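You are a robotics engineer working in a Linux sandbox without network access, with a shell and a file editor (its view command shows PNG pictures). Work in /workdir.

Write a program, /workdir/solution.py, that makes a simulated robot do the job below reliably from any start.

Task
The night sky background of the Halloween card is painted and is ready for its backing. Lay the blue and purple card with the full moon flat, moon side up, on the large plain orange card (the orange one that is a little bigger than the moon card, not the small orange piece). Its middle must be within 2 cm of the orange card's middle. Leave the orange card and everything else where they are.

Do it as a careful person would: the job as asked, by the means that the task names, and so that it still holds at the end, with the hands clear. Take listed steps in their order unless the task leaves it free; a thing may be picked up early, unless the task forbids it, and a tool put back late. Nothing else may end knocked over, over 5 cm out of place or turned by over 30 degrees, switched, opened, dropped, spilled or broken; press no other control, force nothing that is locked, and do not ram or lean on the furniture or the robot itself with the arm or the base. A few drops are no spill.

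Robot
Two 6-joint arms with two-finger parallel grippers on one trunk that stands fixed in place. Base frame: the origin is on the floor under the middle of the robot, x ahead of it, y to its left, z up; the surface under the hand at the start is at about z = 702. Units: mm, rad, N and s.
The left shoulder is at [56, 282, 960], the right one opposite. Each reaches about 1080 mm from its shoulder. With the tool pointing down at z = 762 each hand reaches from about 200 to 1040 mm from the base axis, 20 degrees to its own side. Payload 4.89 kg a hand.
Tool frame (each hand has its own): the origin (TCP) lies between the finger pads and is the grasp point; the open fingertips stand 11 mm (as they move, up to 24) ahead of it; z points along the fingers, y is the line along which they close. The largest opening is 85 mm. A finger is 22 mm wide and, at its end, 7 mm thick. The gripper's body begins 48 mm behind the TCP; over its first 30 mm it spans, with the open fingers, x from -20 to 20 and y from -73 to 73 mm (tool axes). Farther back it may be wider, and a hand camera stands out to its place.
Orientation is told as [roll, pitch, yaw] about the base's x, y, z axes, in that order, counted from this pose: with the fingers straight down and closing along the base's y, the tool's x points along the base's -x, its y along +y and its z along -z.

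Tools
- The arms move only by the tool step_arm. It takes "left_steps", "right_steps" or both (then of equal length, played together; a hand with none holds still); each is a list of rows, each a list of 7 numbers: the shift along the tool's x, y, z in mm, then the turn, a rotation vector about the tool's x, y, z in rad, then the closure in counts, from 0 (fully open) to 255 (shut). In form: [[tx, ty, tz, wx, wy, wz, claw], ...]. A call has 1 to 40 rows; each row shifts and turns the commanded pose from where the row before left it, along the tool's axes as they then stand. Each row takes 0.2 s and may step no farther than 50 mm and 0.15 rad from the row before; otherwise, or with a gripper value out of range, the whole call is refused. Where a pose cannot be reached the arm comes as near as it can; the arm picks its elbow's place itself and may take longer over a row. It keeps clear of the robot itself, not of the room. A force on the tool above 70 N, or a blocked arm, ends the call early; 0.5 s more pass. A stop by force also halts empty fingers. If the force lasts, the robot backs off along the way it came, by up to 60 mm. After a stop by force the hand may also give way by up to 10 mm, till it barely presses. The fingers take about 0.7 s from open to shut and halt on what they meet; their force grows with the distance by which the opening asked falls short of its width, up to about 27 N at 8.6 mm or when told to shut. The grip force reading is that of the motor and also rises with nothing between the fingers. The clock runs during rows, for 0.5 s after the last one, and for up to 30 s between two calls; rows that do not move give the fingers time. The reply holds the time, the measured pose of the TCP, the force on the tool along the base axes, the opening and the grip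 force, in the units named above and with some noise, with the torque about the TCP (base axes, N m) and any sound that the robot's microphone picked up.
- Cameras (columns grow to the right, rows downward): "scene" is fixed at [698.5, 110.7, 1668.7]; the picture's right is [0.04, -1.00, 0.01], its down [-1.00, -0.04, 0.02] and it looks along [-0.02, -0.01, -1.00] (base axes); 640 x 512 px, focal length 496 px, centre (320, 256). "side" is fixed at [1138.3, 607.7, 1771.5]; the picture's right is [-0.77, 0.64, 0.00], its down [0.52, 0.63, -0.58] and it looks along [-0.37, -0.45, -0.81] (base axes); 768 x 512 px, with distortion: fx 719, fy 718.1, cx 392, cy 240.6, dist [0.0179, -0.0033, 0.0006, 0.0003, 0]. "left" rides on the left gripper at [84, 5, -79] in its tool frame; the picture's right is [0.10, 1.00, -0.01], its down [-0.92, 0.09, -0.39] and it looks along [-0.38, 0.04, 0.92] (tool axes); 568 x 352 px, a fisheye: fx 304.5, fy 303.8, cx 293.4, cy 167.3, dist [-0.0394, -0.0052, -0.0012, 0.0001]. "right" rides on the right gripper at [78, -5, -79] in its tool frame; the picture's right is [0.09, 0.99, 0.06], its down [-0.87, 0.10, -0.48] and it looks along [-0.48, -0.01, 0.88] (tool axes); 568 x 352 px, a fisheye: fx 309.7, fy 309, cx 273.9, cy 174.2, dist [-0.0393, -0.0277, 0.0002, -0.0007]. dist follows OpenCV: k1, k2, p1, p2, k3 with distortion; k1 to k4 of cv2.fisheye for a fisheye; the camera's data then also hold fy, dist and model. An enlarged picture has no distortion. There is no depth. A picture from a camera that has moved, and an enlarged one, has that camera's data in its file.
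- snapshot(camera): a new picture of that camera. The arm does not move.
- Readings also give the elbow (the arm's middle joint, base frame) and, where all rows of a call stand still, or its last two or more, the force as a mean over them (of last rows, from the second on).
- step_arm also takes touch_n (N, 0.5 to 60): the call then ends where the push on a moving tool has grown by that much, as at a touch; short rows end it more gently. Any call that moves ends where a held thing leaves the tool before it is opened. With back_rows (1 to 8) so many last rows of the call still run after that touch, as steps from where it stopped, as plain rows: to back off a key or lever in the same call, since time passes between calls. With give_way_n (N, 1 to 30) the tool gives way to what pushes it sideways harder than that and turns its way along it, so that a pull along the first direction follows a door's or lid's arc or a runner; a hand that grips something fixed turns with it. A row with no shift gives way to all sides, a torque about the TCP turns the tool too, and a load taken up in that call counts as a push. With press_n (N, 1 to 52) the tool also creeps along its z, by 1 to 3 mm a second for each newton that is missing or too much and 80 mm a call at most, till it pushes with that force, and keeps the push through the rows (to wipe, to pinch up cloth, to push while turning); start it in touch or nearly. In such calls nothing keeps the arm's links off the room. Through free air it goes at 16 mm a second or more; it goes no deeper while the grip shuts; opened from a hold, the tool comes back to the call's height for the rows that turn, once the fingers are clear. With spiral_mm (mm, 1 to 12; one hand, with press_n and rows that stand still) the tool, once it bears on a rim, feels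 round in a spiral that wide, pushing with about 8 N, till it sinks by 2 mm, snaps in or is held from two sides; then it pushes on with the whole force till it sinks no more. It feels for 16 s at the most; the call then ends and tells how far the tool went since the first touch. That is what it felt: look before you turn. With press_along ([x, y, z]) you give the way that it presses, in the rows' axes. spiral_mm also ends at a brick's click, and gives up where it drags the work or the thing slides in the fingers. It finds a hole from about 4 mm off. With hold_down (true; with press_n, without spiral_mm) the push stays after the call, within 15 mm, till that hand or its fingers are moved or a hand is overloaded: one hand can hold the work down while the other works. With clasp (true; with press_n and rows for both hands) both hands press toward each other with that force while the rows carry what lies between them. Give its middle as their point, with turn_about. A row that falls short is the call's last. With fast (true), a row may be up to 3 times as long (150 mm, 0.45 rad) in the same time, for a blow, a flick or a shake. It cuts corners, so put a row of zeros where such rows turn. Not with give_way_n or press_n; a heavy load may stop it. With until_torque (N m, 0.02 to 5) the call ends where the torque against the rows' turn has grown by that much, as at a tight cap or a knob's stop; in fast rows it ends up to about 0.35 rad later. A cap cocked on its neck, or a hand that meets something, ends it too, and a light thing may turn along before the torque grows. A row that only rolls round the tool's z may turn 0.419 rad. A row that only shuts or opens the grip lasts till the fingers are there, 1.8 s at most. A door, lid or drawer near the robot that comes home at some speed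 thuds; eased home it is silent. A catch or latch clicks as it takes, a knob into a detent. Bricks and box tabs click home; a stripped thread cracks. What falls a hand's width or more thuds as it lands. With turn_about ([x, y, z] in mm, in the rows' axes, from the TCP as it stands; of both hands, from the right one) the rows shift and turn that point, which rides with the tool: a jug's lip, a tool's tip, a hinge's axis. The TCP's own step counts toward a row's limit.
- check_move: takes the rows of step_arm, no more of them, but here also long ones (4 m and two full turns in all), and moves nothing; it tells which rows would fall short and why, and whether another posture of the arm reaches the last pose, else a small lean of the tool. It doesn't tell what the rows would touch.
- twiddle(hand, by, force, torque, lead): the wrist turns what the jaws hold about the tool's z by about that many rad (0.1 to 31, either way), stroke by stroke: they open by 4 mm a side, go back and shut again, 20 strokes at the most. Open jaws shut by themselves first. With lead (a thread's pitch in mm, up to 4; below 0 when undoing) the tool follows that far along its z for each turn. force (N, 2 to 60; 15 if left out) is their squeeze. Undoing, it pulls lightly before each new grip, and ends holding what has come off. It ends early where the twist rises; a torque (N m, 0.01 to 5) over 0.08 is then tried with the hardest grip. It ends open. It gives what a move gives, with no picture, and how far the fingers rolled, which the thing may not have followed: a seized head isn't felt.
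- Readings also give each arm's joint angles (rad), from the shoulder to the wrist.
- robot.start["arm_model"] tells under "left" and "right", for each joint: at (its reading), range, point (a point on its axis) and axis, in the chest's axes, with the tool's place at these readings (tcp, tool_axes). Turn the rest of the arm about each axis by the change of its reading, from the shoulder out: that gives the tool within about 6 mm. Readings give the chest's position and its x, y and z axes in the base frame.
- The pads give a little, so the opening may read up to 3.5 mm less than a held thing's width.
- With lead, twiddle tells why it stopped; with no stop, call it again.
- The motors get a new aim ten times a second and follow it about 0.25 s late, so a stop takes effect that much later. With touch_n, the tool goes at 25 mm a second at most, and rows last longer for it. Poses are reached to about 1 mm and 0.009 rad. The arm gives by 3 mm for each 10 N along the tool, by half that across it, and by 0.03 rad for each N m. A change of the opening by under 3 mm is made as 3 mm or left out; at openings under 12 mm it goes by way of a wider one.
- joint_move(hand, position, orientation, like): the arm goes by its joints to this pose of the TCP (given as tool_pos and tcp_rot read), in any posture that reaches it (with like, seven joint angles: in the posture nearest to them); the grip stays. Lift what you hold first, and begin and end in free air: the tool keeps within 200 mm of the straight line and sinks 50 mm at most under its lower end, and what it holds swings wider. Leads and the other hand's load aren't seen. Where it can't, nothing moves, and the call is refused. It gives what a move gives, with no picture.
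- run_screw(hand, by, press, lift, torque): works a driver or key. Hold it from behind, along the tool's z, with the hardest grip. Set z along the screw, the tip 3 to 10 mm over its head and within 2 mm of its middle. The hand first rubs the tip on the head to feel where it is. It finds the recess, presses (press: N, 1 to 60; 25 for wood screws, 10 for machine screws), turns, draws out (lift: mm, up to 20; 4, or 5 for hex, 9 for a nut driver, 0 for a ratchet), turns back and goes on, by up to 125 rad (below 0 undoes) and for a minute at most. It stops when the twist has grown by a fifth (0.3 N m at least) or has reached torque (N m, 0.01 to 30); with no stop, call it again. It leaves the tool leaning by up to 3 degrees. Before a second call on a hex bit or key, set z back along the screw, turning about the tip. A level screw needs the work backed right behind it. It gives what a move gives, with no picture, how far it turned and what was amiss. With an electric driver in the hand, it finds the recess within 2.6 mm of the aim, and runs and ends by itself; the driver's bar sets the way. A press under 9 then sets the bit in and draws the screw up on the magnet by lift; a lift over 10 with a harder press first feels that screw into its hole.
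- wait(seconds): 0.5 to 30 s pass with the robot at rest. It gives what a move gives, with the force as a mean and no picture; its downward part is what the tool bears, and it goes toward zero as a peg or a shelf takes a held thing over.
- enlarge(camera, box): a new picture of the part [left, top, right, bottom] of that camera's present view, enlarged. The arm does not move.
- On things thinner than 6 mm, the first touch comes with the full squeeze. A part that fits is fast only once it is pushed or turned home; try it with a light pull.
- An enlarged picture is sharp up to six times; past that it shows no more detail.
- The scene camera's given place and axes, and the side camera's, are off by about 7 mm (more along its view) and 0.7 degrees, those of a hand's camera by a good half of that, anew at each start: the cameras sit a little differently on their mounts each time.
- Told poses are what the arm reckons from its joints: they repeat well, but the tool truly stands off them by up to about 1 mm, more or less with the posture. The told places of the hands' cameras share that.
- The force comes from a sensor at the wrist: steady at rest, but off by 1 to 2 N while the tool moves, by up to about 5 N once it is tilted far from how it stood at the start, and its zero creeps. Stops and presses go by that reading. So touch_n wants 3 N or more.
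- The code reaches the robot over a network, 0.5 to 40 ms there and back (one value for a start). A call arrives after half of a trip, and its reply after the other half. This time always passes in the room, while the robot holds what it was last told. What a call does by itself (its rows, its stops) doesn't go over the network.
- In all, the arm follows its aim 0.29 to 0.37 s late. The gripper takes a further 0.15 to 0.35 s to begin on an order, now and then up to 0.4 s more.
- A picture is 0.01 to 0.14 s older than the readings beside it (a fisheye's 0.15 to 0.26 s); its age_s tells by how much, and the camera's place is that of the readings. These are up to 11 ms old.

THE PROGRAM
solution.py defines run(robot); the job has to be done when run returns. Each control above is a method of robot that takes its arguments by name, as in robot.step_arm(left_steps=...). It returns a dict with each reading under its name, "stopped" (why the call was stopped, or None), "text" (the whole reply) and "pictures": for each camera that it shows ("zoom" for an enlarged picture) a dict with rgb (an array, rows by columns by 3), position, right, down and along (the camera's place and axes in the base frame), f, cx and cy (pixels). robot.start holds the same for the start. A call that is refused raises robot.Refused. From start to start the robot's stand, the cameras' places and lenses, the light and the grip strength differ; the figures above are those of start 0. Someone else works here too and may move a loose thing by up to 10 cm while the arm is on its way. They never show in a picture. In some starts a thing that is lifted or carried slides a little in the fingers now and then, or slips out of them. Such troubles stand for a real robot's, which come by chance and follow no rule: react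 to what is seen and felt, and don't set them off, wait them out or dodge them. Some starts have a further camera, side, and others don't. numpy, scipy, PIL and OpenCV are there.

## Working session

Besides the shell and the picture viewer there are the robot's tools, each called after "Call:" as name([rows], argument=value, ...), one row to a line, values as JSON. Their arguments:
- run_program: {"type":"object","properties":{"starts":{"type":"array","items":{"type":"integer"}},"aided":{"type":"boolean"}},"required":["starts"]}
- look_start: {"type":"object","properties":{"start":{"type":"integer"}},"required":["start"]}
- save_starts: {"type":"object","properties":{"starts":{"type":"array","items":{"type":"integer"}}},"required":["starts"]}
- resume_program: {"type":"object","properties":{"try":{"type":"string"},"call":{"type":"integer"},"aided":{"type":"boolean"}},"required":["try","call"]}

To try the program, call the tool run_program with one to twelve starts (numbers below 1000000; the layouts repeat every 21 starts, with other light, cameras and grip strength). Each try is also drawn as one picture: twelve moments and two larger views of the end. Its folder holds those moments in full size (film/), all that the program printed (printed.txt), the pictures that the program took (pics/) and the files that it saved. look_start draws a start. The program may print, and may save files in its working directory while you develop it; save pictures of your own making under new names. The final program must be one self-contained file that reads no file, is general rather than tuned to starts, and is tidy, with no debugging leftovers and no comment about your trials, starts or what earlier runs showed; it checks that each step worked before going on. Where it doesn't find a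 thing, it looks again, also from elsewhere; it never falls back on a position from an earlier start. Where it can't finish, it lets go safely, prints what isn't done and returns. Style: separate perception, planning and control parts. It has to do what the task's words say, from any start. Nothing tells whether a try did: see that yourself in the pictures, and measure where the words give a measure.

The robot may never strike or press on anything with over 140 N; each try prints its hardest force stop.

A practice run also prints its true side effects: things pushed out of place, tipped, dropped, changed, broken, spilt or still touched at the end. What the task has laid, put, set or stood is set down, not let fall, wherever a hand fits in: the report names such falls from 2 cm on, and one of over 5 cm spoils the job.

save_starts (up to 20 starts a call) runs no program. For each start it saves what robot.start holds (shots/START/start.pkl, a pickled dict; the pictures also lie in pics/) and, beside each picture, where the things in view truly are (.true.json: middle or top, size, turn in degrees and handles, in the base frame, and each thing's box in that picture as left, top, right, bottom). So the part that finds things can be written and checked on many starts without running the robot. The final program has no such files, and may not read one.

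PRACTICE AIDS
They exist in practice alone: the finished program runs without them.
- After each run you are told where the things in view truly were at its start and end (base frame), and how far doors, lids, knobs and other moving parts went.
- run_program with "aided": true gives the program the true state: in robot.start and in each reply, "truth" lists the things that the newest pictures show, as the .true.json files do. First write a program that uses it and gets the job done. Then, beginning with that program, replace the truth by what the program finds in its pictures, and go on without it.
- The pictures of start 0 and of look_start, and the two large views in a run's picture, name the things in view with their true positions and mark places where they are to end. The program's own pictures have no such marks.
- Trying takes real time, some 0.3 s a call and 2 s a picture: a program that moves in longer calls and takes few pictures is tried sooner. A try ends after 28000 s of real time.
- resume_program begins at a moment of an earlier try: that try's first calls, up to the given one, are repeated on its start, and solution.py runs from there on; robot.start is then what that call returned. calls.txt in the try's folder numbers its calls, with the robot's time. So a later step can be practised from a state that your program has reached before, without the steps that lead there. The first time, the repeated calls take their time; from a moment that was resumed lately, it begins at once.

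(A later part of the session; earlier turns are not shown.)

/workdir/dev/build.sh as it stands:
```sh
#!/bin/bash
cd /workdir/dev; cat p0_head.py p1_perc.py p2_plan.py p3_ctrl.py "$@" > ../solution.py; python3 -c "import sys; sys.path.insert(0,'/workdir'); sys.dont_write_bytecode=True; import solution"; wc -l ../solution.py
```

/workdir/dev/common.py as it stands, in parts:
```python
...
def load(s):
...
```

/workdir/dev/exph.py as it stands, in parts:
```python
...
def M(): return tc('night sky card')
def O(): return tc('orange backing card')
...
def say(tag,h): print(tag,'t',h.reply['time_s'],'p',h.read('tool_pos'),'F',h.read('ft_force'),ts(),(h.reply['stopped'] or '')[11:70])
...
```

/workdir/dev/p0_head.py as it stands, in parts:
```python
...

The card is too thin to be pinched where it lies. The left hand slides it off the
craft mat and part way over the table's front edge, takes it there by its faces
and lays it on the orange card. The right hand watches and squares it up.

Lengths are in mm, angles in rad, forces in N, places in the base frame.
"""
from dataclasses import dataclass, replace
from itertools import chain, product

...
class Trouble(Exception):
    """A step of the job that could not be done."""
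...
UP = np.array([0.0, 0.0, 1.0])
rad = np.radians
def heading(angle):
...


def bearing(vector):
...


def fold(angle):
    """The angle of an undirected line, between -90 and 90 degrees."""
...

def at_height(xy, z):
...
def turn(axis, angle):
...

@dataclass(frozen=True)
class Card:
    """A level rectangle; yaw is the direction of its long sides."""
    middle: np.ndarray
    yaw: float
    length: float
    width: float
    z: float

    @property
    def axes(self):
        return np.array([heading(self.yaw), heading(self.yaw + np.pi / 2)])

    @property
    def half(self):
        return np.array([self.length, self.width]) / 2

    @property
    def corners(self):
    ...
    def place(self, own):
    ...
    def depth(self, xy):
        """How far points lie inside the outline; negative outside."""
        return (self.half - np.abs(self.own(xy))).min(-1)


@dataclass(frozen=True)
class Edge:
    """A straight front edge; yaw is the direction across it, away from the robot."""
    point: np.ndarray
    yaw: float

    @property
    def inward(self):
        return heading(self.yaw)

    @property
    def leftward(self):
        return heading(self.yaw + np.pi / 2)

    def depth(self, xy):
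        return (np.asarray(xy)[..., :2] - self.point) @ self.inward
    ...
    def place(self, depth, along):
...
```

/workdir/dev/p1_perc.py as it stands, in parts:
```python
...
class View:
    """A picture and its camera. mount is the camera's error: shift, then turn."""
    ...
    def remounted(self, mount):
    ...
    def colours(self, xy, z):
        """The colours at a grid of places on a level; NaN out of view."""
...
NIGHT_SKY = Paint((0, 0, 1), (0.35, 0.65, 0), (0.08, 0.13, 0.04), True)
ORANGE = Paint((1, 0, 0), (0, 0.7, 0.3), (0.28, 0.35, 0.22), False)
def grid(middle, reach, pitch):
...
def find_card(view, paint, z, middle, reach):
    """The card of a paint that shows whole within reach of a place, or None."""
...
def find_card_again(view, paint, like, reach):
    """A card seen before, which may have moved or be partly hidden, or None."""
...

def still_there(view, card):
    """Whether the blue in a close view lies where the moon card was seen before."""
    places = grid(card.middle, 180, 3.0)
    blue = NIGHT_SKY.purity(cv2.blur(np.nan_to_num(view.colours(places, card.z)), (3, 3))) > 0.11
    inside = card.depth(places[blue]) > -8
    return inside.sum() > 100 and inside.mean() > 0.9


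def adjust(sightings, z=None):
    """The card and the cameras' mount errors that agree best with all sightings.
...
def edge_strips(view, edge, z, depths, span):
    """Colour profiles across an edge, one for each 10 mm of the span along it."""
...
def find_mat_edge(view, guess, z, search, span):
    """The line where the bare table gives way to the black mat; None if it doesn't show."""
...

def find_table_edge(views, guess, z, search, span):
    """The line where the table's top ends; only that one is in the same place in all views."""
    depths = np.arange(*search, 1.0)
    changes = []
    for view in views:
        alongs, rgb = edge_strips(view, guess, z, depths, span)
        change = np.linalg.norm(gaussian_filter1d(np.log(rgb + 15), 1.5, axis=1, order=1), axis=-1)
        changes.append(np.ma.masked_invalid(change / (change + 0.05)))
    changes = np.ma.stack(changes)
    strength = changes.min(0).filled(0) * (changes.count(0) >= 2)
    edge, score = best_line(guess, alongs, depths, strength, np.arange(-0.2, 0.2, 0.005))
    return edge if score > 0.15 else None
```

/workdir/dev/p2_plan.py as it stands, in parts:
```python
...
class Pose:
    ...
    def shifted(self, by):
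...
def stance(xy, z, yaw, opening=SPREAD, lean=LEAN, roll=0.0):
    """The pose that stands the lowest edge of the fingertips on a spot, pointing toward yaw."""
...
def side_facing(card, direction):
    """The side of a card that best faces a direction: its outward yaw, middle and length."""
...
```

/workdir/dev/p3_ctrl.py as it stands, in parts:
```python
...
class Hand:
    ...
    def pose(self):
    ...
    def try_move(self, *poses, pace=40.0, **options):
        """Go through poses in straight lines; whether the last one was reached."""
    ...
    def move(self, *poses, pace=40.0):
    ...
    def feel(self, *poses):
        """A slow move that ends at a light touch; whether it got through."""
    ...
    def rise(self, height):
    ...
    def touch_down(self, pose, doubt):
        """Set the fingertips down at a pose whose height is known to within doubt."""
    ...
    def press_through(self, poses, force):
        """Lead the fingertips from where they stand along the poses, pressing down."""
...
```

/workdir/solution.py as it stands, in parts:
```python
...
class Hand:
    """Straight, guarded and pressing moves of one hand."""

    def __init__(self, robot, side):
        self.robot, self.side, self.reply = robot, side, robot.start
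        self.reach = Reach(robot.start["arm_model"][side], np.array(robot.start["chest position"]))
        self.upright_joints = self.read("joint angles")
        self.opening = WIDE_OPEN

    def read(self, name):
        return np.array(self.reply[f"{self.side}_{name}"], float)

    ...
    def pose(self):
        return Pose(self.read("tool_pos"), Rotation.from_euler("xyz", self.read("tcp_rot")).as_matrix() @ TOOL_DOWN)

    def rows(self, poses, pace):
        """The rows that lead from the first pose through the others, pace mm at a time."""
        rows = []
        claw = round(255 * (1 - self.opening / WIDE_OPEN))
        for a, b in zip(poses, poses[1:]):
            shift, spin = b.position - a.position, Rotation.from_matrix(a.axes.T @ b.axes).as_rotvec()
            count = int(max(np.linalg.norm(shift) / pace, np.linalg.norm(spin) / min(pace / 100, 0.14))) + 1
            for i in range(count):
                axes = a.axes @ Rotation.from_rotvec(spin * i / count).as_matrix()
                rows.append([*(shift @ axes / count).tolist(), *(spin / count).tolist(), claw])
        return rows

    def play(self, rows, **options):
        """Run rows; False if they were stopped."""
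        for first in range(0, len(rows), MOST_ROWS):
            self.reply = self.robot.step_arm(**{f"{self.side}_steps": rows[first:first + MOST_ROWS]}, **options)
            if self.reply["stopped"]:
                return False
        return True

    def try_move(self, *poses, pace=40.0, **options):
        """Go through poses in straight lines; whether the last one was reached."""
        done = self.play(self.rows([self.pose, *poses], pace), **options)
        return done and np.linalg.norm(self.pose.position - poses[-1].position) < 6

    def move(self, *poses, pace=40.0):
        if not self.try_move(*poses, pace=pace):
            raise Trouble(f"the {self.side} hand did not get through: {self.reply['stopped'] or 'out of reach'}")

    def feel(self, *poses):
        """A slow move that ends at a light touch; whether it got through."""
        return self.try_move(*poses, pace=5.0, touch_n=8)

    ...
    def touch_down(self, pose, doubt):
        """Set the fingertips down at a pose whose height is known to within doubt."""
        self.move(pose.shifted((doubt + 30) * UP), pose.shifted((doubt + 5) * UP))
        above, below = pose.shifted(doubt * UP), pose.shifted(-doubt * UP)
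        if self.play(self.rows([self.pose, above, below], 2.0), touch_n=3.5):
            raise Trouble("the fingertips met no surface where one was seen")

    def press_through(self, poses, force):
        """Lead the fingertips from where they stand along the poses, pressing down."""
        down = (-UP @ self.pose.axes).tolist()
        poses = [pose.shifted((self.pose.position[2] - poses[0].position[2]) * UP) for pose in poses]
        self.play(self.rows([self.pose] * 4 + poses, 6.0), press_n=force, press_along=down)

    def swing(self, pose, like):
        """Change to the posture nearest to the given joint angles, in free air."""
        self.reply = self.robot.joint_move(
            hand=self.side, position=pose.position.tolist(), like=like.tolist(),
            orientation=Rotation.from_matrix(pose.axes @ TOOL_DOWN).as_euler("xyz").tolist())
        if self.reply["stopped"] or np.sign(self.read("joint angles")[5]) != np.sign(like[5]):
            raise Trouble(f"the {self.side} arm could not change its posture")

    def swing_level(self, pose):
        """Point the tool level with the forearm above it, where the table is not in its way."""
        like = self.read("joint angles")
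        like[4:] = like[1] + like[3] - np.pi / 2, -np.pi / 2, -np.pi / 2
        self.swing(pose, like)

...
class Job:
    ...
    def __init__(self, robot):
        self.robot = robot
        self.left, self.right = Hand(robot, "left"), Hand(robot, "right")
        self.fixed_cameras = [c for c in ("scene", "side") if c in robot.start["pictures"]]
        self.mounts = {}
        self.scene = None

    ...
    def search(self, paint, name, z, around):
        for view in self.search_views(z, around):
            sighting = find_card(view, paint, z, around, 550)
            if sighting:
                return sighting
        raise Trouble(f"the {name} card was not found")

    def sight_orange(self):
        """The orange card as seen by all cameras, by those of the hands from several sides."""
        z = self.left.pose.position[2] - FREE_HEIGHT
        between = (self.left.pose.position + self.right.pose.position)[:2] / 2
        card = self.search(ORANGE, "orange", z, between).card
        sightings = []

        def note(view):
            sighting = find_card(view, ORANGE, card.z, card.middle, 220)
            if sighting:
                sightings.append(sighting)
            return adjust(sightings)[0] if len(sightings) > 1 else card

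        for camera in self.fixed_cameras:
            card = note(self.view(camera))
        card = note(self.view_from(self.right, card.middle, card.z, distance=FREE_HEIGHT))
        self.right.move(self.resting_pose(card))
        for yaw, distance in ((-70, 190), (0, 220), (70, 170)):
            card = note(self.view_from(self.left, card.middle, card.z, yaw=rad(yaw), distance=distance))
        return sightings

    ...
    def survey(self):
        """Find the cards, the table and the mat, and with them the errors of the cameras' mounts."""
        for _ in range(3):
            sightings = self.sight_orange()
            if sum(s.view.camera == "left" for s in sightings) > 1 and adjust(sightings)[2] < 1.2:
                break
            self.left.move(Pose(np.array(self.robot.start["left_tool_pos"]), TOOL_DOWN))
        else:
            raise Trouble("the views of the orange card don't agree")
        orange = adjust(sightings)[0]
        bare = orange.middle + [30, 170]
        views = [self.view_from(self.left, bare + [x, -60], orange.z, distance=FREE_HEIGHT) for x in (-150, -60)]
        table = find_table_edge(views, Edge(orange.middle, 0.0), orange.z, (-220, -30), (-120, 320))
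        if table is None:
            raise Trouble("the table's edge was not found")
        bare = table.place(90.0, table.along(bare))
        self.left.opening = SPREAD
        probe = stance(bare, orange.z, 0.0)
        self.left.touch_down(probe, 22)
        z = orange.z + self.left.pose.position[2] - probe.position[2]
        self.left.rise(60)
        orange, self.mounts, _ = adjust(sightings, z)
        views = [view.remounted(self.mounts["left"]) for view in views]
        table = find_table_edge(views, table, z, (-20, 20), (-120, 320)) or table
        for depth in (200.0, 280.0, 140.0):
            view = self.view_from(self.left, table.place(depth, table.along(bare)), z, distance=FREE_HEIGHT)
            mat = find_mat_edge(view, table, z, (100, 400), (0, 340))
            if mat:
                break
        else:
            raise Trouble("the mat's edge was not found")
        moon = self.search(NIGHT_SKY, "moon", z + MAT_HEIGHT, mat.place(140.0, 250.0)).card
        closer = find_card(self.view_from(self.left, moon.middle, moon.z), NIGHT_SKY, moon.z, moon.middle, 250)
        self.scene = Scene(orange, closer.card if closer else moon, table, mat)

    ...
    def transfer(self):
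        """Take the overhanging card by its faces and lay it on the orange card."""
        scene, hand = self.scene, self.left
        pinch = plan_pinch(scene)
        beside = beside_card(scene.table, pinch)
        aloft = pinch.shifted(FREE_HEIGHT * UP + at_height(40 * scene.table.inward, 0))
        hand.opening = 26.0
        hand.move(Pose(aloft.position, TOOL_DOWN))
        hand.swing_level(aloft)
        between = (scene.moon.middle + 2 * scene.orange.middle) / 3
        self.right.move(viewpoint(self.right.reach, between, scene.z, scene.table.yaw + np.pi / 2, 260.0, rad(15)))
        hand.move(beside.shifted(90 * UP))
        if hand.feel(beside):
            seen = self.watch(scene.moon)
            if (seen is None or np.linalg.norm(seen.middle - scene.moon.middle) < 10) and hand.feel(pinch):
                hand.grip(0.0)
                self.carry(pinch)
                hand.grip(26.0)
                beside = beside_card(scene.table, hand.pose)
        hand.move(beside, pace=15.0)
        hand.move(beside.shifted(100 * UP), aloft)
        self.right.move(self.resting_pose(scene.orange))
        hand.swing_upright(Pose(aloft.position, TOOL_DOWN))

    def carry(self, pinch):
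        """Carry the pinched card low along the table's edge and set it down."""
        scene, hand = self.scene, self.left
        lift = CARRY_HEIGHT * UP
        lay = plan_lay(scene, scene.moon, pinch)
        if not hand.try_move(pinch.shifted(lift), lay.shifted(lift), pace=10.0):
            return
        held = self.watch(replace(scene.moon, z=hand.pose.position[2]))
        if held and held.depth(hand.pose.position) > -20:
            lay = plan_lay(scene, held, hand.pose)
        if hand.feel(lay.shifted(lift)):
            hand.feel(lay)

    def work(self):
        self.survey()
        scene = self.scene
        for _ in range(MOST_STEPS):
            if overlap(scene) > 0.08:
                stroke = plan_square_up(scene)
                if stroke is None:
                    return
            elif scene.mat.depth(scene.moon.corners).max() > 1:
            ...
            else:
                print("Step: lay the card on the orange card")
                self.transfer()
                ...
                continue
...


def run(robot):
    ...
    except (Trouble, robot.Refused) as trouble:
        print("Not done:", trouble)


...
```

```bash
cd /workdir/dev; grep -n -B3 "Step: square" ../runs/007_start20/printed.txt | cut -c1-150 | head -5; cat > x3.py <<'E'
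def experiment(rb,L,R):
    if M().middle[0]>560: z=702.4; table=Edge(np.array([640.5,-32.1])-76.8*heading(rad(2.2)),rad(2.2))
    else: z=825.7; table=Edge(np.array([520,-86.9])-90*heading(rad(-3.3)),rad(-3.3))
    m=M(); yaw,near,_=side_facing(m,table.yaw+np.pi); out=heading(yaw); ty=fold(yaw)
    def rep(tag): 
        say(tag+' ledge %.1f'%table.depth(side_facing(M(),yaw)[1]),L)
    L.opening=0.0
    a,b=[stance(p,z-6,ty,0.0,rad(-8)) for p in (near+8*out,near-40*out)]
    L.move(a.shifted(60*UP),a.shifted(12*UP)); L.feel(a); rep('down')
    L.try_move(b,pace=3.0,touch_n=4); rep('flush')
    hit=near+8*out+(L.pose.position-a.position)[:2]
    print('hit depth',table.depth(hit))
    L.move(L.pose.shifted(at_height(5*out,0)),L.pose.shifted(at_height(5*out,30)))
    a=stance(hit+12*out,z-1.5,ty,0.0,rad(24))
    L.move(a.shifted(20*UP)); L.feel(a); rep('wedge down')
    for d in (4,0,-3,-6):
        L.try_move(stance(hit+d*out,z-1.5,ty,0.0,rad(24)),pace=2.0,touch_n=30); rep(f'wedge {d}')
    L.move(L.pose.shifted(at_height(3*out,30)))
    o=O(); near=side_facing(M(),yaw)[1]
    ps=[stance(p,z,ty,0.0,rad(-8)) for p in (near+2.5*out,near+out*((o.middle-M().middle)@out+5))]
    L.touch_down(ps[0],8); rep('landed')
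    L.press_through(ps,5); rep('pushed')
    L.rise(40); rep('end')
E
./build.sh exph.py x3.py
```

```text
226-   181 283.2s l  p[482.5, -85.6, 995.3] F[0.2, 0.4, 0.2] T[-0.06, 0.03, 0.0] q4 1.45 q6 1.567  M[488, -93, 826] y15 t0 [826, 826] O[520, -87] y12 
227-   182 snapshot left  M[488, -93, 826] y15 t0 [826, 826] O[520, -87] y12 ink[820, -226]
228-  LOOK M [488.6 -96.5] y14.4 149.3x112.5 z825.7 O [520.6 -89.2] y11.6 155.6x121.5 z825.7 mat -32.5 -3.0 tab 90.7 -3.3
229:Step: square the card up
--
1021 ../solution.py
```

Call:
resume_program(try="007_start0", call=71, aided=true)

```text
start 0: the program ran to its end; ended at 145 s after 16 calls; force stops 0; side effects: glass mat was pushed out of place; picture: runs/010_start0/film.png
truly, at the start (base frame, mm): night sky card middle [956.0, 228.0, 708.0], turned 150.0 degrees; orange backing card middle [640.0, -33.0, 702.0], turned -97.0 degrees; black cardstock strip middle [842.0, -263.0, 702.0], its own corners [[827.0, -211.0, 702.0], [837.0, -316.0, 702.0], [859.0, -314.0, 702.0], [844.0, -210.0, 702.0]], 100% lying open; black cardstock sheet middle [876.0, -260.0, 702.0], its own corners [[844.0, -210.0, 702.0], [859.0, -314.0, 702.0], [904.0, -310.0, 702.0], [894.0, -205.0, 702.0]], 100% lying open; purple ink pad lid middle [915.0, -113.0, 719.0], turned -61.0 degrees; glue tape runner middle [959.0, -289.0, 710.0], turned 31.0 degrees; purple ink pad middle [915.0, -113.0, 713.0], turned -61.0 degrees; punch ram middle [933.0, -439.0, 733.0], slid to -0.0 (shut 0.0, open 8.0); circle punch lever middle [946.0, -451.0, 753.0], turned to -0.0 degrees (shut 0.0, open 7.0); yellow card strip middle [872.0, -487.0, 702.0], turned -84.0 degrees; white card blank middle [843.0, 478.0, 702.0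], turned -87.0 degrees; circle punch middle [946.0, -452.0, 731.0], turned -134.0 degrees; white pencil middle [965.0, -85.0, 711.0], turned 138.0 degrees; silver card strip middle [875.0, -541.0, 702.0], turned -91.0 degrees; crossbones die middle [996.0, -52.0, 708.0], turned -87.0 degrees; black card blank middle [918.0, 489.0, 702.0], turned -88.0 degrees
truly, at the end (base frame, mm): night sky card middle [637.0, -32.0, 702.0], turned 84.0 degrees; orange backing card middle [642.0, -33.0, 702.0], turned -97.0 degrees; purple ink pad lid middle [867.0, -107.0, 719.0], turned -57.0 degrees; purple ink pad middle [867.0, -107.0, 713.0], turned -57.0 degrees; yellow card strip middle [872.0, -487.0, 702.0], turned -84.0 degrees; black cardstock strip middle [842.0, -263.0, 702.0], its own corners [[827.0, -211.0, 702.0], [837.0, -316.0, 702.0], [859.0, -314.0, 702.0], [844.0, -210.0, 702.0]], 100% lying open; silver card strip middle [875.0, -541.0, 702.0], turned -91.0 degrees; punch ram middle [933.0, -439.0, 733.0], slid to -0.0 (shut 0.0, open 8.0); circle punch lever middle [946.0, -451.0, 753.0], turned to -0.0 degrees (shut 0.0, open 7.0); paper ghost middle [915.0, 4.0, 708.0], turned -83.0 degrees; white pencil middle [915.0, -75.0, 711.0], turned 143.0 degrees; black cardstock sheet middle [876.0, -260.0, 702.0], its own corners [[844.0, -210.0, 702.0], [859.0, -314.0, 702.0], [904.0, -310.0, 702.0], [894.0, -205.0, 702.0]], 100% lying open; paper pumpkin middle [931.0, 48.0, 708.0], turned -83.0 degrees; crossbones die middle [943.0, -40.0, 708.0], turned -83.0 degrees; fine paint brush middle [938.0, 78.0, 711.0], turned 39.0 degrees; circle punch middle [946.0, -452.0, 731.0], turned -134.0 degrees
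truly, parts that move: punch ram slides from 0 (shut) to 8 (open) mm: -0 at the start, -0 to -0 on the way, -0 at the end; circle punch lever turns from 0 (shut) to 7 (open) degrees: -0 at the start, -0 to -0 on the way, -0 at the end
down ledge -26.3 t 125.2 p [521.1 -19.3 720.5] F [ 0.2 -0.1  0. ]  M[602, -28, 702] y-6 t0 [702, 703] O[640, -33] y-7 ink[867, -107] 
flush ledge 1.5 t 128.6 p [555.9 -23.5 722.1] F [-1.1  0.4  0.2]  M[630, -31, 702] y-6 t0 [702, 703] O[640, -33] y-7 ink[867, -107] row 14 (left hand): the force on the tool changed by as muc
hit depth 0.0680687376669989
wedge down ledge 1.5 t 132.7 p [552.  -22.3 726.7] F [ 0.2 -0.2 -0.1]  M[630, -31, 702] y-6 t0 [702, 703] O[640, -33] y-7 ink[867, -107] 
wedge 4 ledge 1.5 t 134.1 p [559.5 -24.2 727.6] F [ 0.  -0.7 -0.4]  M[630, -31, 702] y-6 t0 [702, 703] O[640, -33] y-7 ink[867, -107] 
wedge 0 ledge 2.5 t 135.3 p [563.9 -24.4 727.4] F [-0.9 -0.5  0.3]  M[631, -31, 702] y-6 t0 [702, 703] O[640, -33] y-7 ink[867, -107] 
wedge -3 ledge 4.5 t 136.4 p [567.  -25.2 727.7] F [-0.1  0.   2. ]  M[633, -32, 705] y-6 t3 [702, 709] O[641, -33] y-7 ink[867, -107] 
wedge -6 ledge 6.5 t 137.4 p [568.8 -24.8 727.9] F [-2.2 -0.2  3.5]  M[635, -32, 705] y-6 t3 [702, 709] O[642, -33] y-7 ink[867, -107] 
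landed ledge 6.5 t 142.4 p [559.8 -24.  726.6] F [ 0.2 -0.2  0.1]  M[635, -32, 702] y-6 t0 [702, 703] O[642, -33] y-7 ink[867, -107] row 10 (left hand): the force on the tool changed by as muc
pushed ledge 8.5 t 144.0 p [563.7 -24.9 726.5] F [-1.6  0.6  5.7]  M[637, -32, 702] y-6 t0 [702, 703] O[642, -33] y-7 ink[867, -107] 
end ledge 8.5 t 145.1 p [564.5 -24.6 764.4] F [ 0.6  0.4 -0.3]  M[637, -32, 702] y-6 t0 [702, 703] O[642, -33] y-7 ink[867, -107]
```

```bash
cd /workdir/dev; mkdir -p old; cp p?_*.py old/; python3 - <<'E'
import re
s=open('p0_head.py').read()
s=s.replace('''The card is too thin to be pinched where it lies. The left hand slides it off the
craft mat and part way over the table's front edge, takes it there by its faces
and lays it on the orange card. The right hand watches and squares it up.
''','''The card is too thin to be pinched where it lies. The left hand slides it off the
craft mat, which the right hand holds still, and part way over the table's front
edge. There it takes the card by its faces, lays it on the orange card and pushes
it to the middle. After each step a new look decides what comes next.
''')
s=s.replace("from itertools import chain, product","from itertools import product")
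s=s.replace('''        return (self.half - np.abs(self.own(xy))).min(-1)
''','''        return (self.half - np.abs(self.own(xy))).min(-1)

    def side(self, direction):
        """The side that best faces a direction: its outward yaw, its middle and its length."""
        quarters = round((direction - self.yaw) / (np.pi / 2))
        yaw = self.yaw + quarters * np.pi / 2
        return yaw, self.middle + heading(yaw) * self.half[quarters % 2], 2 * self.half[(quarters + 1) % 2]

    def distance(self, other):
        return float(np.linalg.norm(self.middle - other.middle))

    def shifted(self, by):
        return replace(self, middle=self.middle + by)

    def turned(self, angle, pivot):
        middle = pivot + turn("z", angle)[:2, :2] @ (self.middle - pivot)
        return replace(self, middle=middle, yaw=self.yaw + angle)
''')
s+='''@dataclass(frozen=True)
class Pose:
    """The place of the TCP and the tool's axes, as columns."""
    position: np.ndarray
    axes: np.ndarray

    def shifted(self, by):
        return Pose(self.position + at_height(by, 0), self.axes)

    def raised(self, by):
        return Pose(self.position + by * UP, self.axes)

    def turned(self, angle, pivot):
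        spin, pivot = turn("z", angle), at_height(pivot, 0)
        return Pose(pivot + spin @ (self.position - pivot), spin @ self.axes)


'''
open('p0_head.py','w').write(s)
s=open('p1_perc.py').read()
s=s.replace('''def still_there(''','''def find_card_beneath(view, orange, moon):
    """The orange card where the moon card covers most of it, from the rim that shows."""
    own = grid(0, 140, 1.0)
    places = orange.place(own)
    purity = ORANGE.purity(view.colours(places, orange.z))
    uncovered = (moon.depth(places) < -1) & np.isfinite(purity)
    level = max(np.median(purity[uncovered]) + 0.1, min(ORANGE.levels))
    votes = np.where(purity > level, 1.0, -0.5) * uncovered
    score = cv2.boxFilter(votes, -1, (round(orange.length) | 1, round(orange.width) | 1), normalize=False)
    score = np.where(np.abs(own).max(-1) < 50, score - 5 * np.linalg.norm(own, axis=-1), -np.inf)
    return replace(orange, middle=places[np.unravel_index(score.argmax(), score.shape)])


def still_there(''')
s=s.replace('''def find_table_edge(''','''def bare_mat_border(view, mat, z, span):
    """The places along the mat's edge at which a hand's breadth of its black border lies bare."""
    depths = np.arange(-20.0, 20.0)
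    alongs, rgb = edge_strips(view, mat, z, depths, span)
    brightness = rgb.mean(-1)
    black = brightness[:, depths > 9].mean(1) < 0.45 * brightness[:, depths < -6].mean(1)
    return alongs[np.convolve(black, np.ones(9), "same") > 8.5]


def find_table_edge(''')
open('p1_perc.py','w').write(s)
E
cat > p2_plan.py <<'E'
# ---------------------------------------------------------------- planning

TOOL_DOWN = np.diag([-1.0, 1.0, -1.0])
FINGER_HALF = np.array([11.0, 7.0])     # half a finger's width, and its thickness
WIDE_OPEN = 85.0
SPREAD = 56.0               # two fingertips this far apart steer the card
DRAG_LEAN = rad(24)         # stands the fingertips on an edge, with the camera still clear
PUSH_LEAN = rad(8)          # keeps their leading edge down; with more, they climb onto the card
SHELF_CLEARANCE_X = 280     # the wrist stays ahead of this, clear of the robot's own shelf

MAT_HEIGHT = 6.0
DRAG_FORCE = 5.0
PUSH_FORCE = 6.0
EXIT_SLANT = rad(35)        # a card that leaves the mat aslant has a long side free to push on
FINGER_ROOM = 31.0          # what pushing fingertips need between the card and the mat
RUN_UP = 5.0                # a push begins this far from the card
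OVERHANG = 31.0
BITE = 21.0                 # how far the pinching fingers reach over the card
EDGE_GAP = 5.0              # the least they keep from the table's edge
CENTRED = 7.0               # along each side of the card


@dataclass
class Scene:
    orange: Card
    moon: Card
    table: Edge
    mat: Edge

    @property
    def z(self):
        return self.orange.z

    @property
    def on_mat(self):
        return self.mat.depth(self.moon.corners).max() > 8

    @property
    def on_orange(self):
        return np.mean(self.orange.depth(self.moon.place(grid(0, 1, 0.05) * self.moon.half)) > 0) > 0.06

    @property
    def working_yaw(self):
        """The turn given to the moon card: that of the orange card, as far as the pinch allows."""
        return self.table.yaw + np.clip(fold(self.orange.yaw - self.table.yaw), -rad(18), rad(18))

    def height_of(self, card):
        """The height of a card's middle: on the mat, on the table or sloping between them."""
        reach = self.mat.depth(card.corners).max()
        return self.z + MAT_HEIGHT * np.interp(reach, [0, 6, card.length * 0.6], [0, 0.5, 1])


@dataclass(frozen=True)
class Stroke:
    """Fingertips set down at the first pose and led through the others, pressing down."""
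    purpose: str
    poses: list
    opening: float
    force: float
    outcome: Card


class Reach:
    """What an arm reaches with its tool pointing more or less down."""

    def __init__(self, model, chest):
        point, axis = np.array(model["point"]), np.array(model["axis"])
        self.base = point[0] + chest
        self.offset = (point[0] - point[5]) @ axis[1]
        self.tool = abs((model["tcp"] - point[5]) @ axis[6])
        self.wrist = abs((model["tcp"] - point[5]) @ axis[5])
        self.span = sum(np.linalg.norm(np.cross(point[j] - point[i], axis[1])) for i, j in ((1, 3), (3, 4)))

    def outward(self, xy):
        return bearing(xy[:2] - self.base[:2])

    def allows(self, *poses):
        return all(self.stretch(pose) < self.span - 10 for pose in poses)

    def allows_stroke(self, stroke):
        return self.allows(stroke.poses[0].raised(40), *stroke.poses)

    def stretch(self, pose):
        wrist = pose.position - self.tool * pose.axes[:, 2] - self.base
        plane = bearing(wrist) + np.arcsin(np.clip(self.offset / np.hypot(*wrist[:2]), -1, 1))
        normal = at_height(heading(plane + np.pi / 2), 0)
        link = np.cross(pose.axes[:, 2], normal)
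        return np.linalg.norm(np.cross(wrist - self.wrist * link / np.linalg.norm(link), normal))


def tip_lead(opening):
    """How far the fingertips stand ahead of the TCP."""
    return np.interp(opening, [0, 25, 52, 70, 85], [24, 23.2, 20, 16, 11])


def stance(xy, z, yaw, opening, lean, roll=0.0):
    """The pose that stands the lowest edge of the fingertips on a spot, pointing toward yaw."""
    axes = turn("z", yaw) @ turn("y", -lean) @ turn("z", roll) @ TOOL_DOWN
    lowest = np.r_[-FINGER_HALF * np.sign(axes[2, :2].round(3)), tip_lead(opening)]
    return Pose(at_height(xy, z) - axes @ lowest, axes)


def pushing_stance(xy, z, outward, opening):
    """The stance for pushing on a side that faces outward, with the wrist turned least."""
    if np.cos(outward) > -0.6:
        return stance(xy, z, outward, opening, PUSH_LEAN)
    return stance(xy, z, outward + np.pi, opening, -PUSH_LEAN)


def viewpoint(reach, xy, z, yaw=0.0, distance=170.0, lean=0.0):
    """A pose that shows a card at a place to the hand's camera, clear of the open fingers."""
    for yaw, lean in [(yaw, lean)] + [(reach.outward(xy), rad(d)) for d in range(10, 70, 10)]:
        axes = turn("z", yaw) @ turn("y", -lean) @ TOOL_DOWN
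        pose = Pose(at_height(xy, z) + axes @ [20, 0, -distance], axes)
        if reach.allows(pose):
            return pose
    raise Trouble("a card lies too far away to be looked at")


def push(purpose, card, facing, z, run, twist=0.0, opening=SPREAD):
    """Push a side of a card straight on by run, then round a curve that turns it by twist."""
    yaw, middle, length = card.side(facing)
    outward, across = heading(yaw), np.sign(twist) * heading(yaw + np.pi / 2)
    lever = length / 2 - 12
    touch = pushing_stance(middle + across * (lever - (opening + FINGER_HALF[1]) / 2), z, yaw, opening)
    pivot = card.middle - run * outward - across * 1.1 * (card.half @ card.half) / lever
    angles = np.linspace(0, twist, 2 + int(abs(twist) / rad(10)))
    curve = [touch.shifted(-run * outward).turned(angle, pivot) for angle in angles]
    return Stroke(purpose, [touch.shifted(RUN_UP * outward), *curve], opening, PUSH_FORCE,
                  card.shifted(-run * outward).turned(twist, pivot))


def exit_place(scene):
    """Where the moon card lies before it leaves the mat: far enough left to miss the orange card."""
    along = scene.mat.along(scene.orange.corners).max() + np.linalg.norm(scene.moon.half) + 35
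    return scene.mat.place(40.0, along)


def plan_mat_hold(scene, bare):
    """The pose in which the right hand holds the mat's border, out of the left hand's way."""
    wish = min(scene.mat.along(exit_place(scene)), scene.mat.along(scene.moon.middle)) - 230
    along = bare[np.abs(bare - wish).argmin()]
    return stance(scene.mat.place(14.0, along), scene.z + MAT_HEIGHT, scene.mat.yaw, SPREAD, 0.0)


def drags_to_exit(scene, reach):
    """Ways to drag the card by its face to the mat's edge; the later ones reach farther."""
    moon, goal = scene.moon, exit_place(scene)
    twist = fold(scene.mat.yaw + EXIT_SLANT - moon.yaw)
    outward, way = reach.outward(moon.middle), goal - moon.middle
    poses = [stance(moon.middle + part * way, moon.z, outward + (part - 0.3) * twist, SPREAD, DRAG_LEAN)
             for part in (0, 0.5, 1)]
    yield Stroke("drag the card to the mat's edge", poses, SPREAD, DRAG_FORCE, moon.shifted(way).turned(twist, goal))
    spots = moon.place(grid(0, 1, 0.25) * (moon.half - 14)).reshape(-1, 2)
    for spot, lean in product(sorted(spots, key=lambda s: np.linalg.norm(s - moon.middle)), rad([35, 42, 50])):
        poses = [stance(xy, moon.z, outward, 0.0, lean, np.pi / 2) for xy in (spot, spot + 0.6 * way)]
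        yield Stroke("drag the card nearer", poses, 0.0, DRAG_FORCE, moon.shifted(0.6 * way))


def drag_off_mat(scene):
    """Drag the card by its face over the mat's edge, following it down to the table."""
    moon, mat = scene.moon, scene.mat
    rear = mat.depth(moon.corners).max()
    spot = moon.middle + 20 * mat.inward
    ways = [0, max(mat.depth(spot), 1), rear, rear + 8, rear + 25]
    heights = MAT_HEIGHT * np.array([1, 1, 0.6, 0.15, 0.15])
    poses = [stance(spot - way * mat.inward, scene.z + height, mat.yaw, SPREAD, DRAG_LEAN)
             for way, height in zip(ways, heights)]
    return Stroke("drag the card off the mat", poses, SPREAD, DRAG_FORCE, moon.shifted(-(rear + 8) * mat.inward))


def pushes_off_mat(scene):
    """Ways to push the card by its far sides toward the place where it is to leave the mat."""
    moon, mat = scene.moon, scene.mat
    goal = mat.place(mat.depth(moon.middle) - mat.depth(moon.corners).max() - 5, mat.along(exit_place(scene)))
    sides = moon.yaw + np.arange(4) * np.pi / 2
    for run, facing in sorted(zip((moon.middle - goal) @ heading(sides), sides), reverse=True)[:2]:
        yield push("push the card off the mat", moon, facing, scene.z + MAT_HEIGHT, run)


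def plan_on_mat(scene, reach, face_grips):
    """The next stroke on the mat: by the card's face if the fingertips grip it, else by a side."""
    moon, mat = scene.moon, scene.mat
    ready = (abs(fold(mat.yaw + EXIT_SLANT - moon.yaw)) < rad(16)
             and np.linalg.norm(exit_place(scene) - moon.middle) < 25)
    drags = [drag_off_mat(scene)] if ready or mat.depth(moon.middle) < 20 else list(drags_to_exit(scene, reach))
    pushes = list(pushes_off_mat(scene))
    for stroke in drags + pushes if face_grips else pushes + drags:
        if reach.allows_stroke(stroke):
            return stroke
    raise Trouble("the moon card is out of reach")


def pinch_spot(card, table):
    """The spot on the card's near side by which it is taken."""
    yaw, middle, length = card.side(table.yaw + np.pi)
    return middle + heading(yaw - np.pi / 2) * (length / 2 - 30)


def can_pinch(scene):
    return -scene.table.depth(pinch_spot(scene.moon, scene.table)) > 0.8 * BITE + EDGE_GAP


def room_lacking(scene, card):
    """How much too near the mat a card lies for fingertips to get behind it."""
    yaw, rear, _ = card.side(scene.working_yaw)
    return FINGER_ROOM + scene.mat.depth(rear + np.outer([-45, 45], heading(yaw + np.pi / 2))).max()


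def lane_lacking(scene, card):
    """How much too far right a card lies to pass the orange card on its way to the table's edge."""
    leftward = heading(scene.working_yaw + np.pi / 2)
    return 8 + (scene.orange.corners @ leftward).max() - (card.corners @ leftward).min()


def plan_swing(scene):
    """Push a long side round a curve that straightens the card, clear of the mat and the orange card."""
    moon = scene.moon
    slant, twist = fold(moon.yaw - scene.mat.yaw), fold(scene.working_yaw - moon.yaw)
    from_left = slant < -rad(15) and room_lacking(scene, moon) > -20
    flank = scene.mat.yaw + slant + (np.pi / 2 if from_left else -np.pi / 2)
    swung = push("", moon, flank, scene.z, 0.0, twist).outcome
    run = max(lane_lacking(scene, swung) + 15, 0)
    if room_lacking(scene, swung) > -5:
        if abs(slant) < rad(15):
            return push("turn the card away from the mat", moon, flank, scene.z, 0.0, EXIT_SLANT - slant)
        run = max(run, (room_lacking(scene, swung) + 5) / np.sin(abs(slant)))
    return push("straighten the card", moon, flank, scene.z, run, twist)


def plan_on_table(scene):
    """The table holds the card as well as the fingertips do, so there it is pushed by its sides."""
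    moon, table = scene.moon, scene.table
    at_edge = table.depth(moon.corners).min() < 25
    twist = 0.0 if at_edge else fold(scene.working_yaw - moon.yaw)
    if not at_edge and (abs(twist) > rad(12) or room_lacking(scene, moon) > 0 or lane_lacking(scene, moon) > 0):
        return plan_swing(scene)
    yaw, _, _ = moon.side(table.yaw)
    swung = push("", moon, yaw, scene.z, 0.0, twist).outcome
    forward = min(table.depth(pinch_spot(swung, table)) + OVERHANG, table.depth(swung.middle) - 18)
    if forward < 2:
        raise Trouble("the moon card can't be brought far enough over the table's edge")
    return push("push the card over the table's edge", moon, yaw, scene.z, forward / np.cos(yaw - table.yaw), twist)


def level_axes(yaw):
    """The tool pointing level toward yaw, one finger over the other, the camera on its right."""
    return np.column_stack([at_height(heading(yaw - np.pi / 2), 0), -UP, at_height(heading(yaw), 0)])


def finger_depth(table, pose):
    """How far the foremost corner of a level hand's shut fingers lies within the table's edge."""
    x, _, z = table.inward @ pose.axes[:2]
    return table.depth(pose.position) + abs(x) * FINGER_HALF[0] + z * tip_lead(0)


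def plan_pinch(scene, reach):
    """The pose that holds the overhanging side. Near tables need the hand more aslant."""
    table = scene.table
    spot = pinch_spot(scene.moon, table)
    nearest = min(spot[0], table.place(-OVERHANG, table.along(scene.orange.middle))[0])
    slant = np.arccos(np.clip((nearest - SHELF_CLEARANCE_X) / reach.tool, 0, 1))
    yaw = table.yaw - np.clip(slant + table.yaw, rad(35), rad(58))
    pose = Pose(at_height(spot, scene.z + 1.5), level_axes(yaw))
    wanted = min(table.depth(spot) + BITE, -EDGE_GAP)
    return pose.shifted(table.inward * (wanted - finger_depth(table, pose)))


def beside_card(table, pose):
    """Where a level hand is clear of the card that it holds at a pose."""
    return pose.shifted(70 * table.leftward - 14 * table.inward)


def plan_lay(scene, held, grip):
    """The pose that lays the held card as far onto the orange card as the lower finger allows."""
    table = scene.table
    slant = table.yaw - bearing(grip.axes[:, 2])
    twist = np.clip(fold(scene.working_yaw - held.yaw), max(slant - rad(60), -rad(15)), rad(8))
    pose = Pose(at_height(grip.position[:2], scene.z + 2.0), grip.axes)
    pose = pose.turned(twist, held.middle).shifted(scene.orange.middle - held.middle)
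    lengthwise = heading(held.side(table.yaw)[0] + twist)
    return pose.shifted(-lengthwise * max(finger_depth(table, pose) + EDGE_GAP, 0) / (lengthwise @ table.inward))


def free_run(scene, facing, half_width):
    """How far a side can be pushed toward the orange card's middle before fingers meet its rim."""
    yaw, middle, _ = scene.moon.side(facing)
    runs = np.arange(0, (scene.moon.middle - scene.orange.middle) @ heading(yaw), 0.5)
    tips = middle + np.outer([-half_width, 0, half_width], heading(yaw + np.pi / 2))
    free = [scene.orange.depth(tips - run * heading(yaw)).max() < -1 for run in runs]
    return 0.5 * np.sum(np.cumprod(free))


def needs_push_in(scene):
    """Whether the laid card has to go inward from where there is no table for fingertips to stand on."""
    yaw, near, _ = scene.moon.side(scene.table.yaw + np.pi)
    short = (scene.moon.middle - scene.orange.middle) @ heading(yaw)
    return scene.table.depth(near) < 14 and short > CENTRED and free_run(scene, yaw, FINGER_HALF[1]) > 4


def plan_push_in(scene):
    """Three moves of the shut hand that push the laid card in over the table's edge.

    Hanging beside the table, the fingertips push it flush. Tilted to a ramp, they ride up
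    onto the top and make room to stand. Standing there, they push it on. Each move is a
    pair of poses; the last two are None where the card has no farther to go.
    """
    z = scene.z
    yaw, near, _ = scene.moon.side(scene.table.yaw + np.pi)
    inward = -heading(yaw)
    ledge = scene.table.depth(near) / (inward @ scene.table.inward)
    edge = near - ledge * inward
    goal = ledge + free_run(scene, yaw, FINGER_HALF[1])
    room = min(goal - 2, 7.0)
    hanging = [pushing_stance(edge + way * inward, z - 6, yaw, 0.0) for way in (min(ledge, 0) - 10, 10)]
    ramp = [stance(edge + way * inward, z - 2.2, yaw + np.pi, 0.0, DRAG_LEAN) for way in (-14, room)]
    standing = [pushing_stance(edge + way * inward, z, yaw, 0.0) for way in (room - 3, goal)]
    return hanging, ramp if room > 3 else None, standing if goal > room + 3 else None


def plan_square_up(scene):
    """Push the side that sticks out most up to the orange card's rim; None once centred."""
    moon, opening = scene.moon, 24.0
    sides = moon.yaw + np.arange(4) * np.pi / 2
    for out, facing in sorted(zip((moon.middle - scene.orange.middle) @ heading(sides), sides), reverse=True):
        run = free_run(scene, facing, opening / 2 + FINGER_HALF[1])
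        if out > CENTRED and run > 3 and scene.table.depth(moon.side(facing)[1]) >= 14:
            return push("square the card up", moon, facing, scene.z, run, opening=opening)
    return None


E
cat > p3_ctrl.py <<'E'
# ----------------------------------------------------------------- control

MOST_ROWS = 40
MOST_STEPS = 30
MOST_CORRECTIONS = 5
ALLOWED = 20.0              # between the middles of the two cards
HOLD_FORCE = 25.0
PINCH_OPENING = 26.0
CARRY_HEIGHT = 12.0
FREE_HEIGHT = 230.0


class Hand:
    """Straight, guarded and pressing moves of one hand."""

    def __init__(self, robot, side):
        self.robot, self.side, self.reply = robot, side, robot.start
        self.reach = Reach(robot.start["arm_model"][side], np.array(robot.start["chest position"]))
        self.upright_joints = self.read("joint angles")
        self.opening = WIDE_OPEN

    def read(self, name):
        return np.array(self.reply[f"{self.side}_{name}"], float)

    @property
    def pose(self):
        return Pose(self.read("tool_pos"), Rotation.from_euler("xyz", self.read("tcp_rot")).as_matrix() @ TOOL_DOWN)

    def rows(self, poses, pace):
        """The rows that lead from the first pose through the others, pace mm at a time."""
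        rows = []
        claw = round(255 * (1 - self.opening / WIDE_OPEN))
        for a, b in zip(poses, poses[1:]):
            shift, spin = b.position - a.position, Rotation.from_matrix(a.axes.T @ b.axes).as_rotvec()
            count = int(max(np.linalg.norm(shift) / pace, np.linalg.norm(spin) / min(pace / 100, 0.14))) + 1
            for i in range(count):
                axes = a.axes @ Rotation.from_rotvec(spin * i / count).as_matrix()
                rows.append([*(shift @ axes / count).tolist(), *(spin / count).tolist(), claw])
        return rows

    def play(self, rows, **options):
        """Run rows; False if they were stopped."""
        for first in range(0, len(rows), MOST_ROWS):
            self.reply = self.robot.step_arm(**{f"{self.side}_steps": rows[first:first + MOST_ROWS]}, **options)
            if self.reply["stopped"]:
                return False
        return True

    def try_move(self, *poses, pace=40.0, **options):
        """Go through poses in straight lines; whether the last one was reached."""
        done = self.play(self.rows([self.pose, *poses], pace), **options)
        return done and np.linalg.norm(self.pose.position - poses[-1].position) < 6

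    def move(self, *poses, pace=40.0):
        if not self.try_move(*poses, pace=pace):
            raise Trouble(f"the {self.side} hand did not get through: {self.reply['stopped'] or 'out of reach'}")

    def settle_at(self, pose):
        """Go to a pose and come to rest, so that a picture shows the view from there."""
        self.move(pose, pose, pose, pose)

    def feel(self, *poses, pace=5.0, force=8):
        """A slow move that ends at a light touch; whether it got through."""
        return self.try_move(*poses, pace=pace, touch_n=force)

    def rise(self, height):
        self.try_move(self.pose.raised(height))

    def grip(self, opening):
        self.opening = opening
        self.play(self.rows([self.pose] * 4, 1.0))

    def touch_down(self, pose, doubt):
        """Set the fingertips down at a pose whose height is known to within doubt."""
        self.move(pose.raised(doubt + 30), pose.raised(doubt + 5))
        if self.play(self.rows([self.pose, pose.raised(doubt), pose.raised(-doubt)], 2.0), touch_n=3.5):
            raise Trouble("the fingertips met no surface where one was seen")

    def press_through(self, poses, force):
        """Lead the fingertips from where they stand along the poses, pressing down."""
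        down = (-UP @ self.pose.axes).tolist()
        poses = [pose.raised(self.pose.position[2] - poses[0].position[2]) for pose in poses]
        self.play(self.rows([self.pose] * 4 + poses, 6.0), press_n=force, press_along=down)

    def hold_down(self, force):
        if not self.play(self.rows([self.pose] * 8, 1.0), press_n=force, hold_down=True):
            raise Trouble(f"the {self.side} hand could not press down: {self.reply['stopped']}")

    def swing(self, pose, like):
        """Change to the posture nearest to the given joint angles, in free air."""
        self.reply = self.robot.joint_move(
            hand=self.side, position=pose.position.tolist(), like=like.tolist(),
            orientation=Rotation.from_matrix(pose.axes @ TOOL_DOWN).as_euler("xyz").tolist())
        if self.reply["stopped"] or np.sign(self.read("joint angles")[5]) != np.sign(like[5]):
            raise Trouble(f"the {self.side} arm could not change its posture")

    def swing_level(self, pose):
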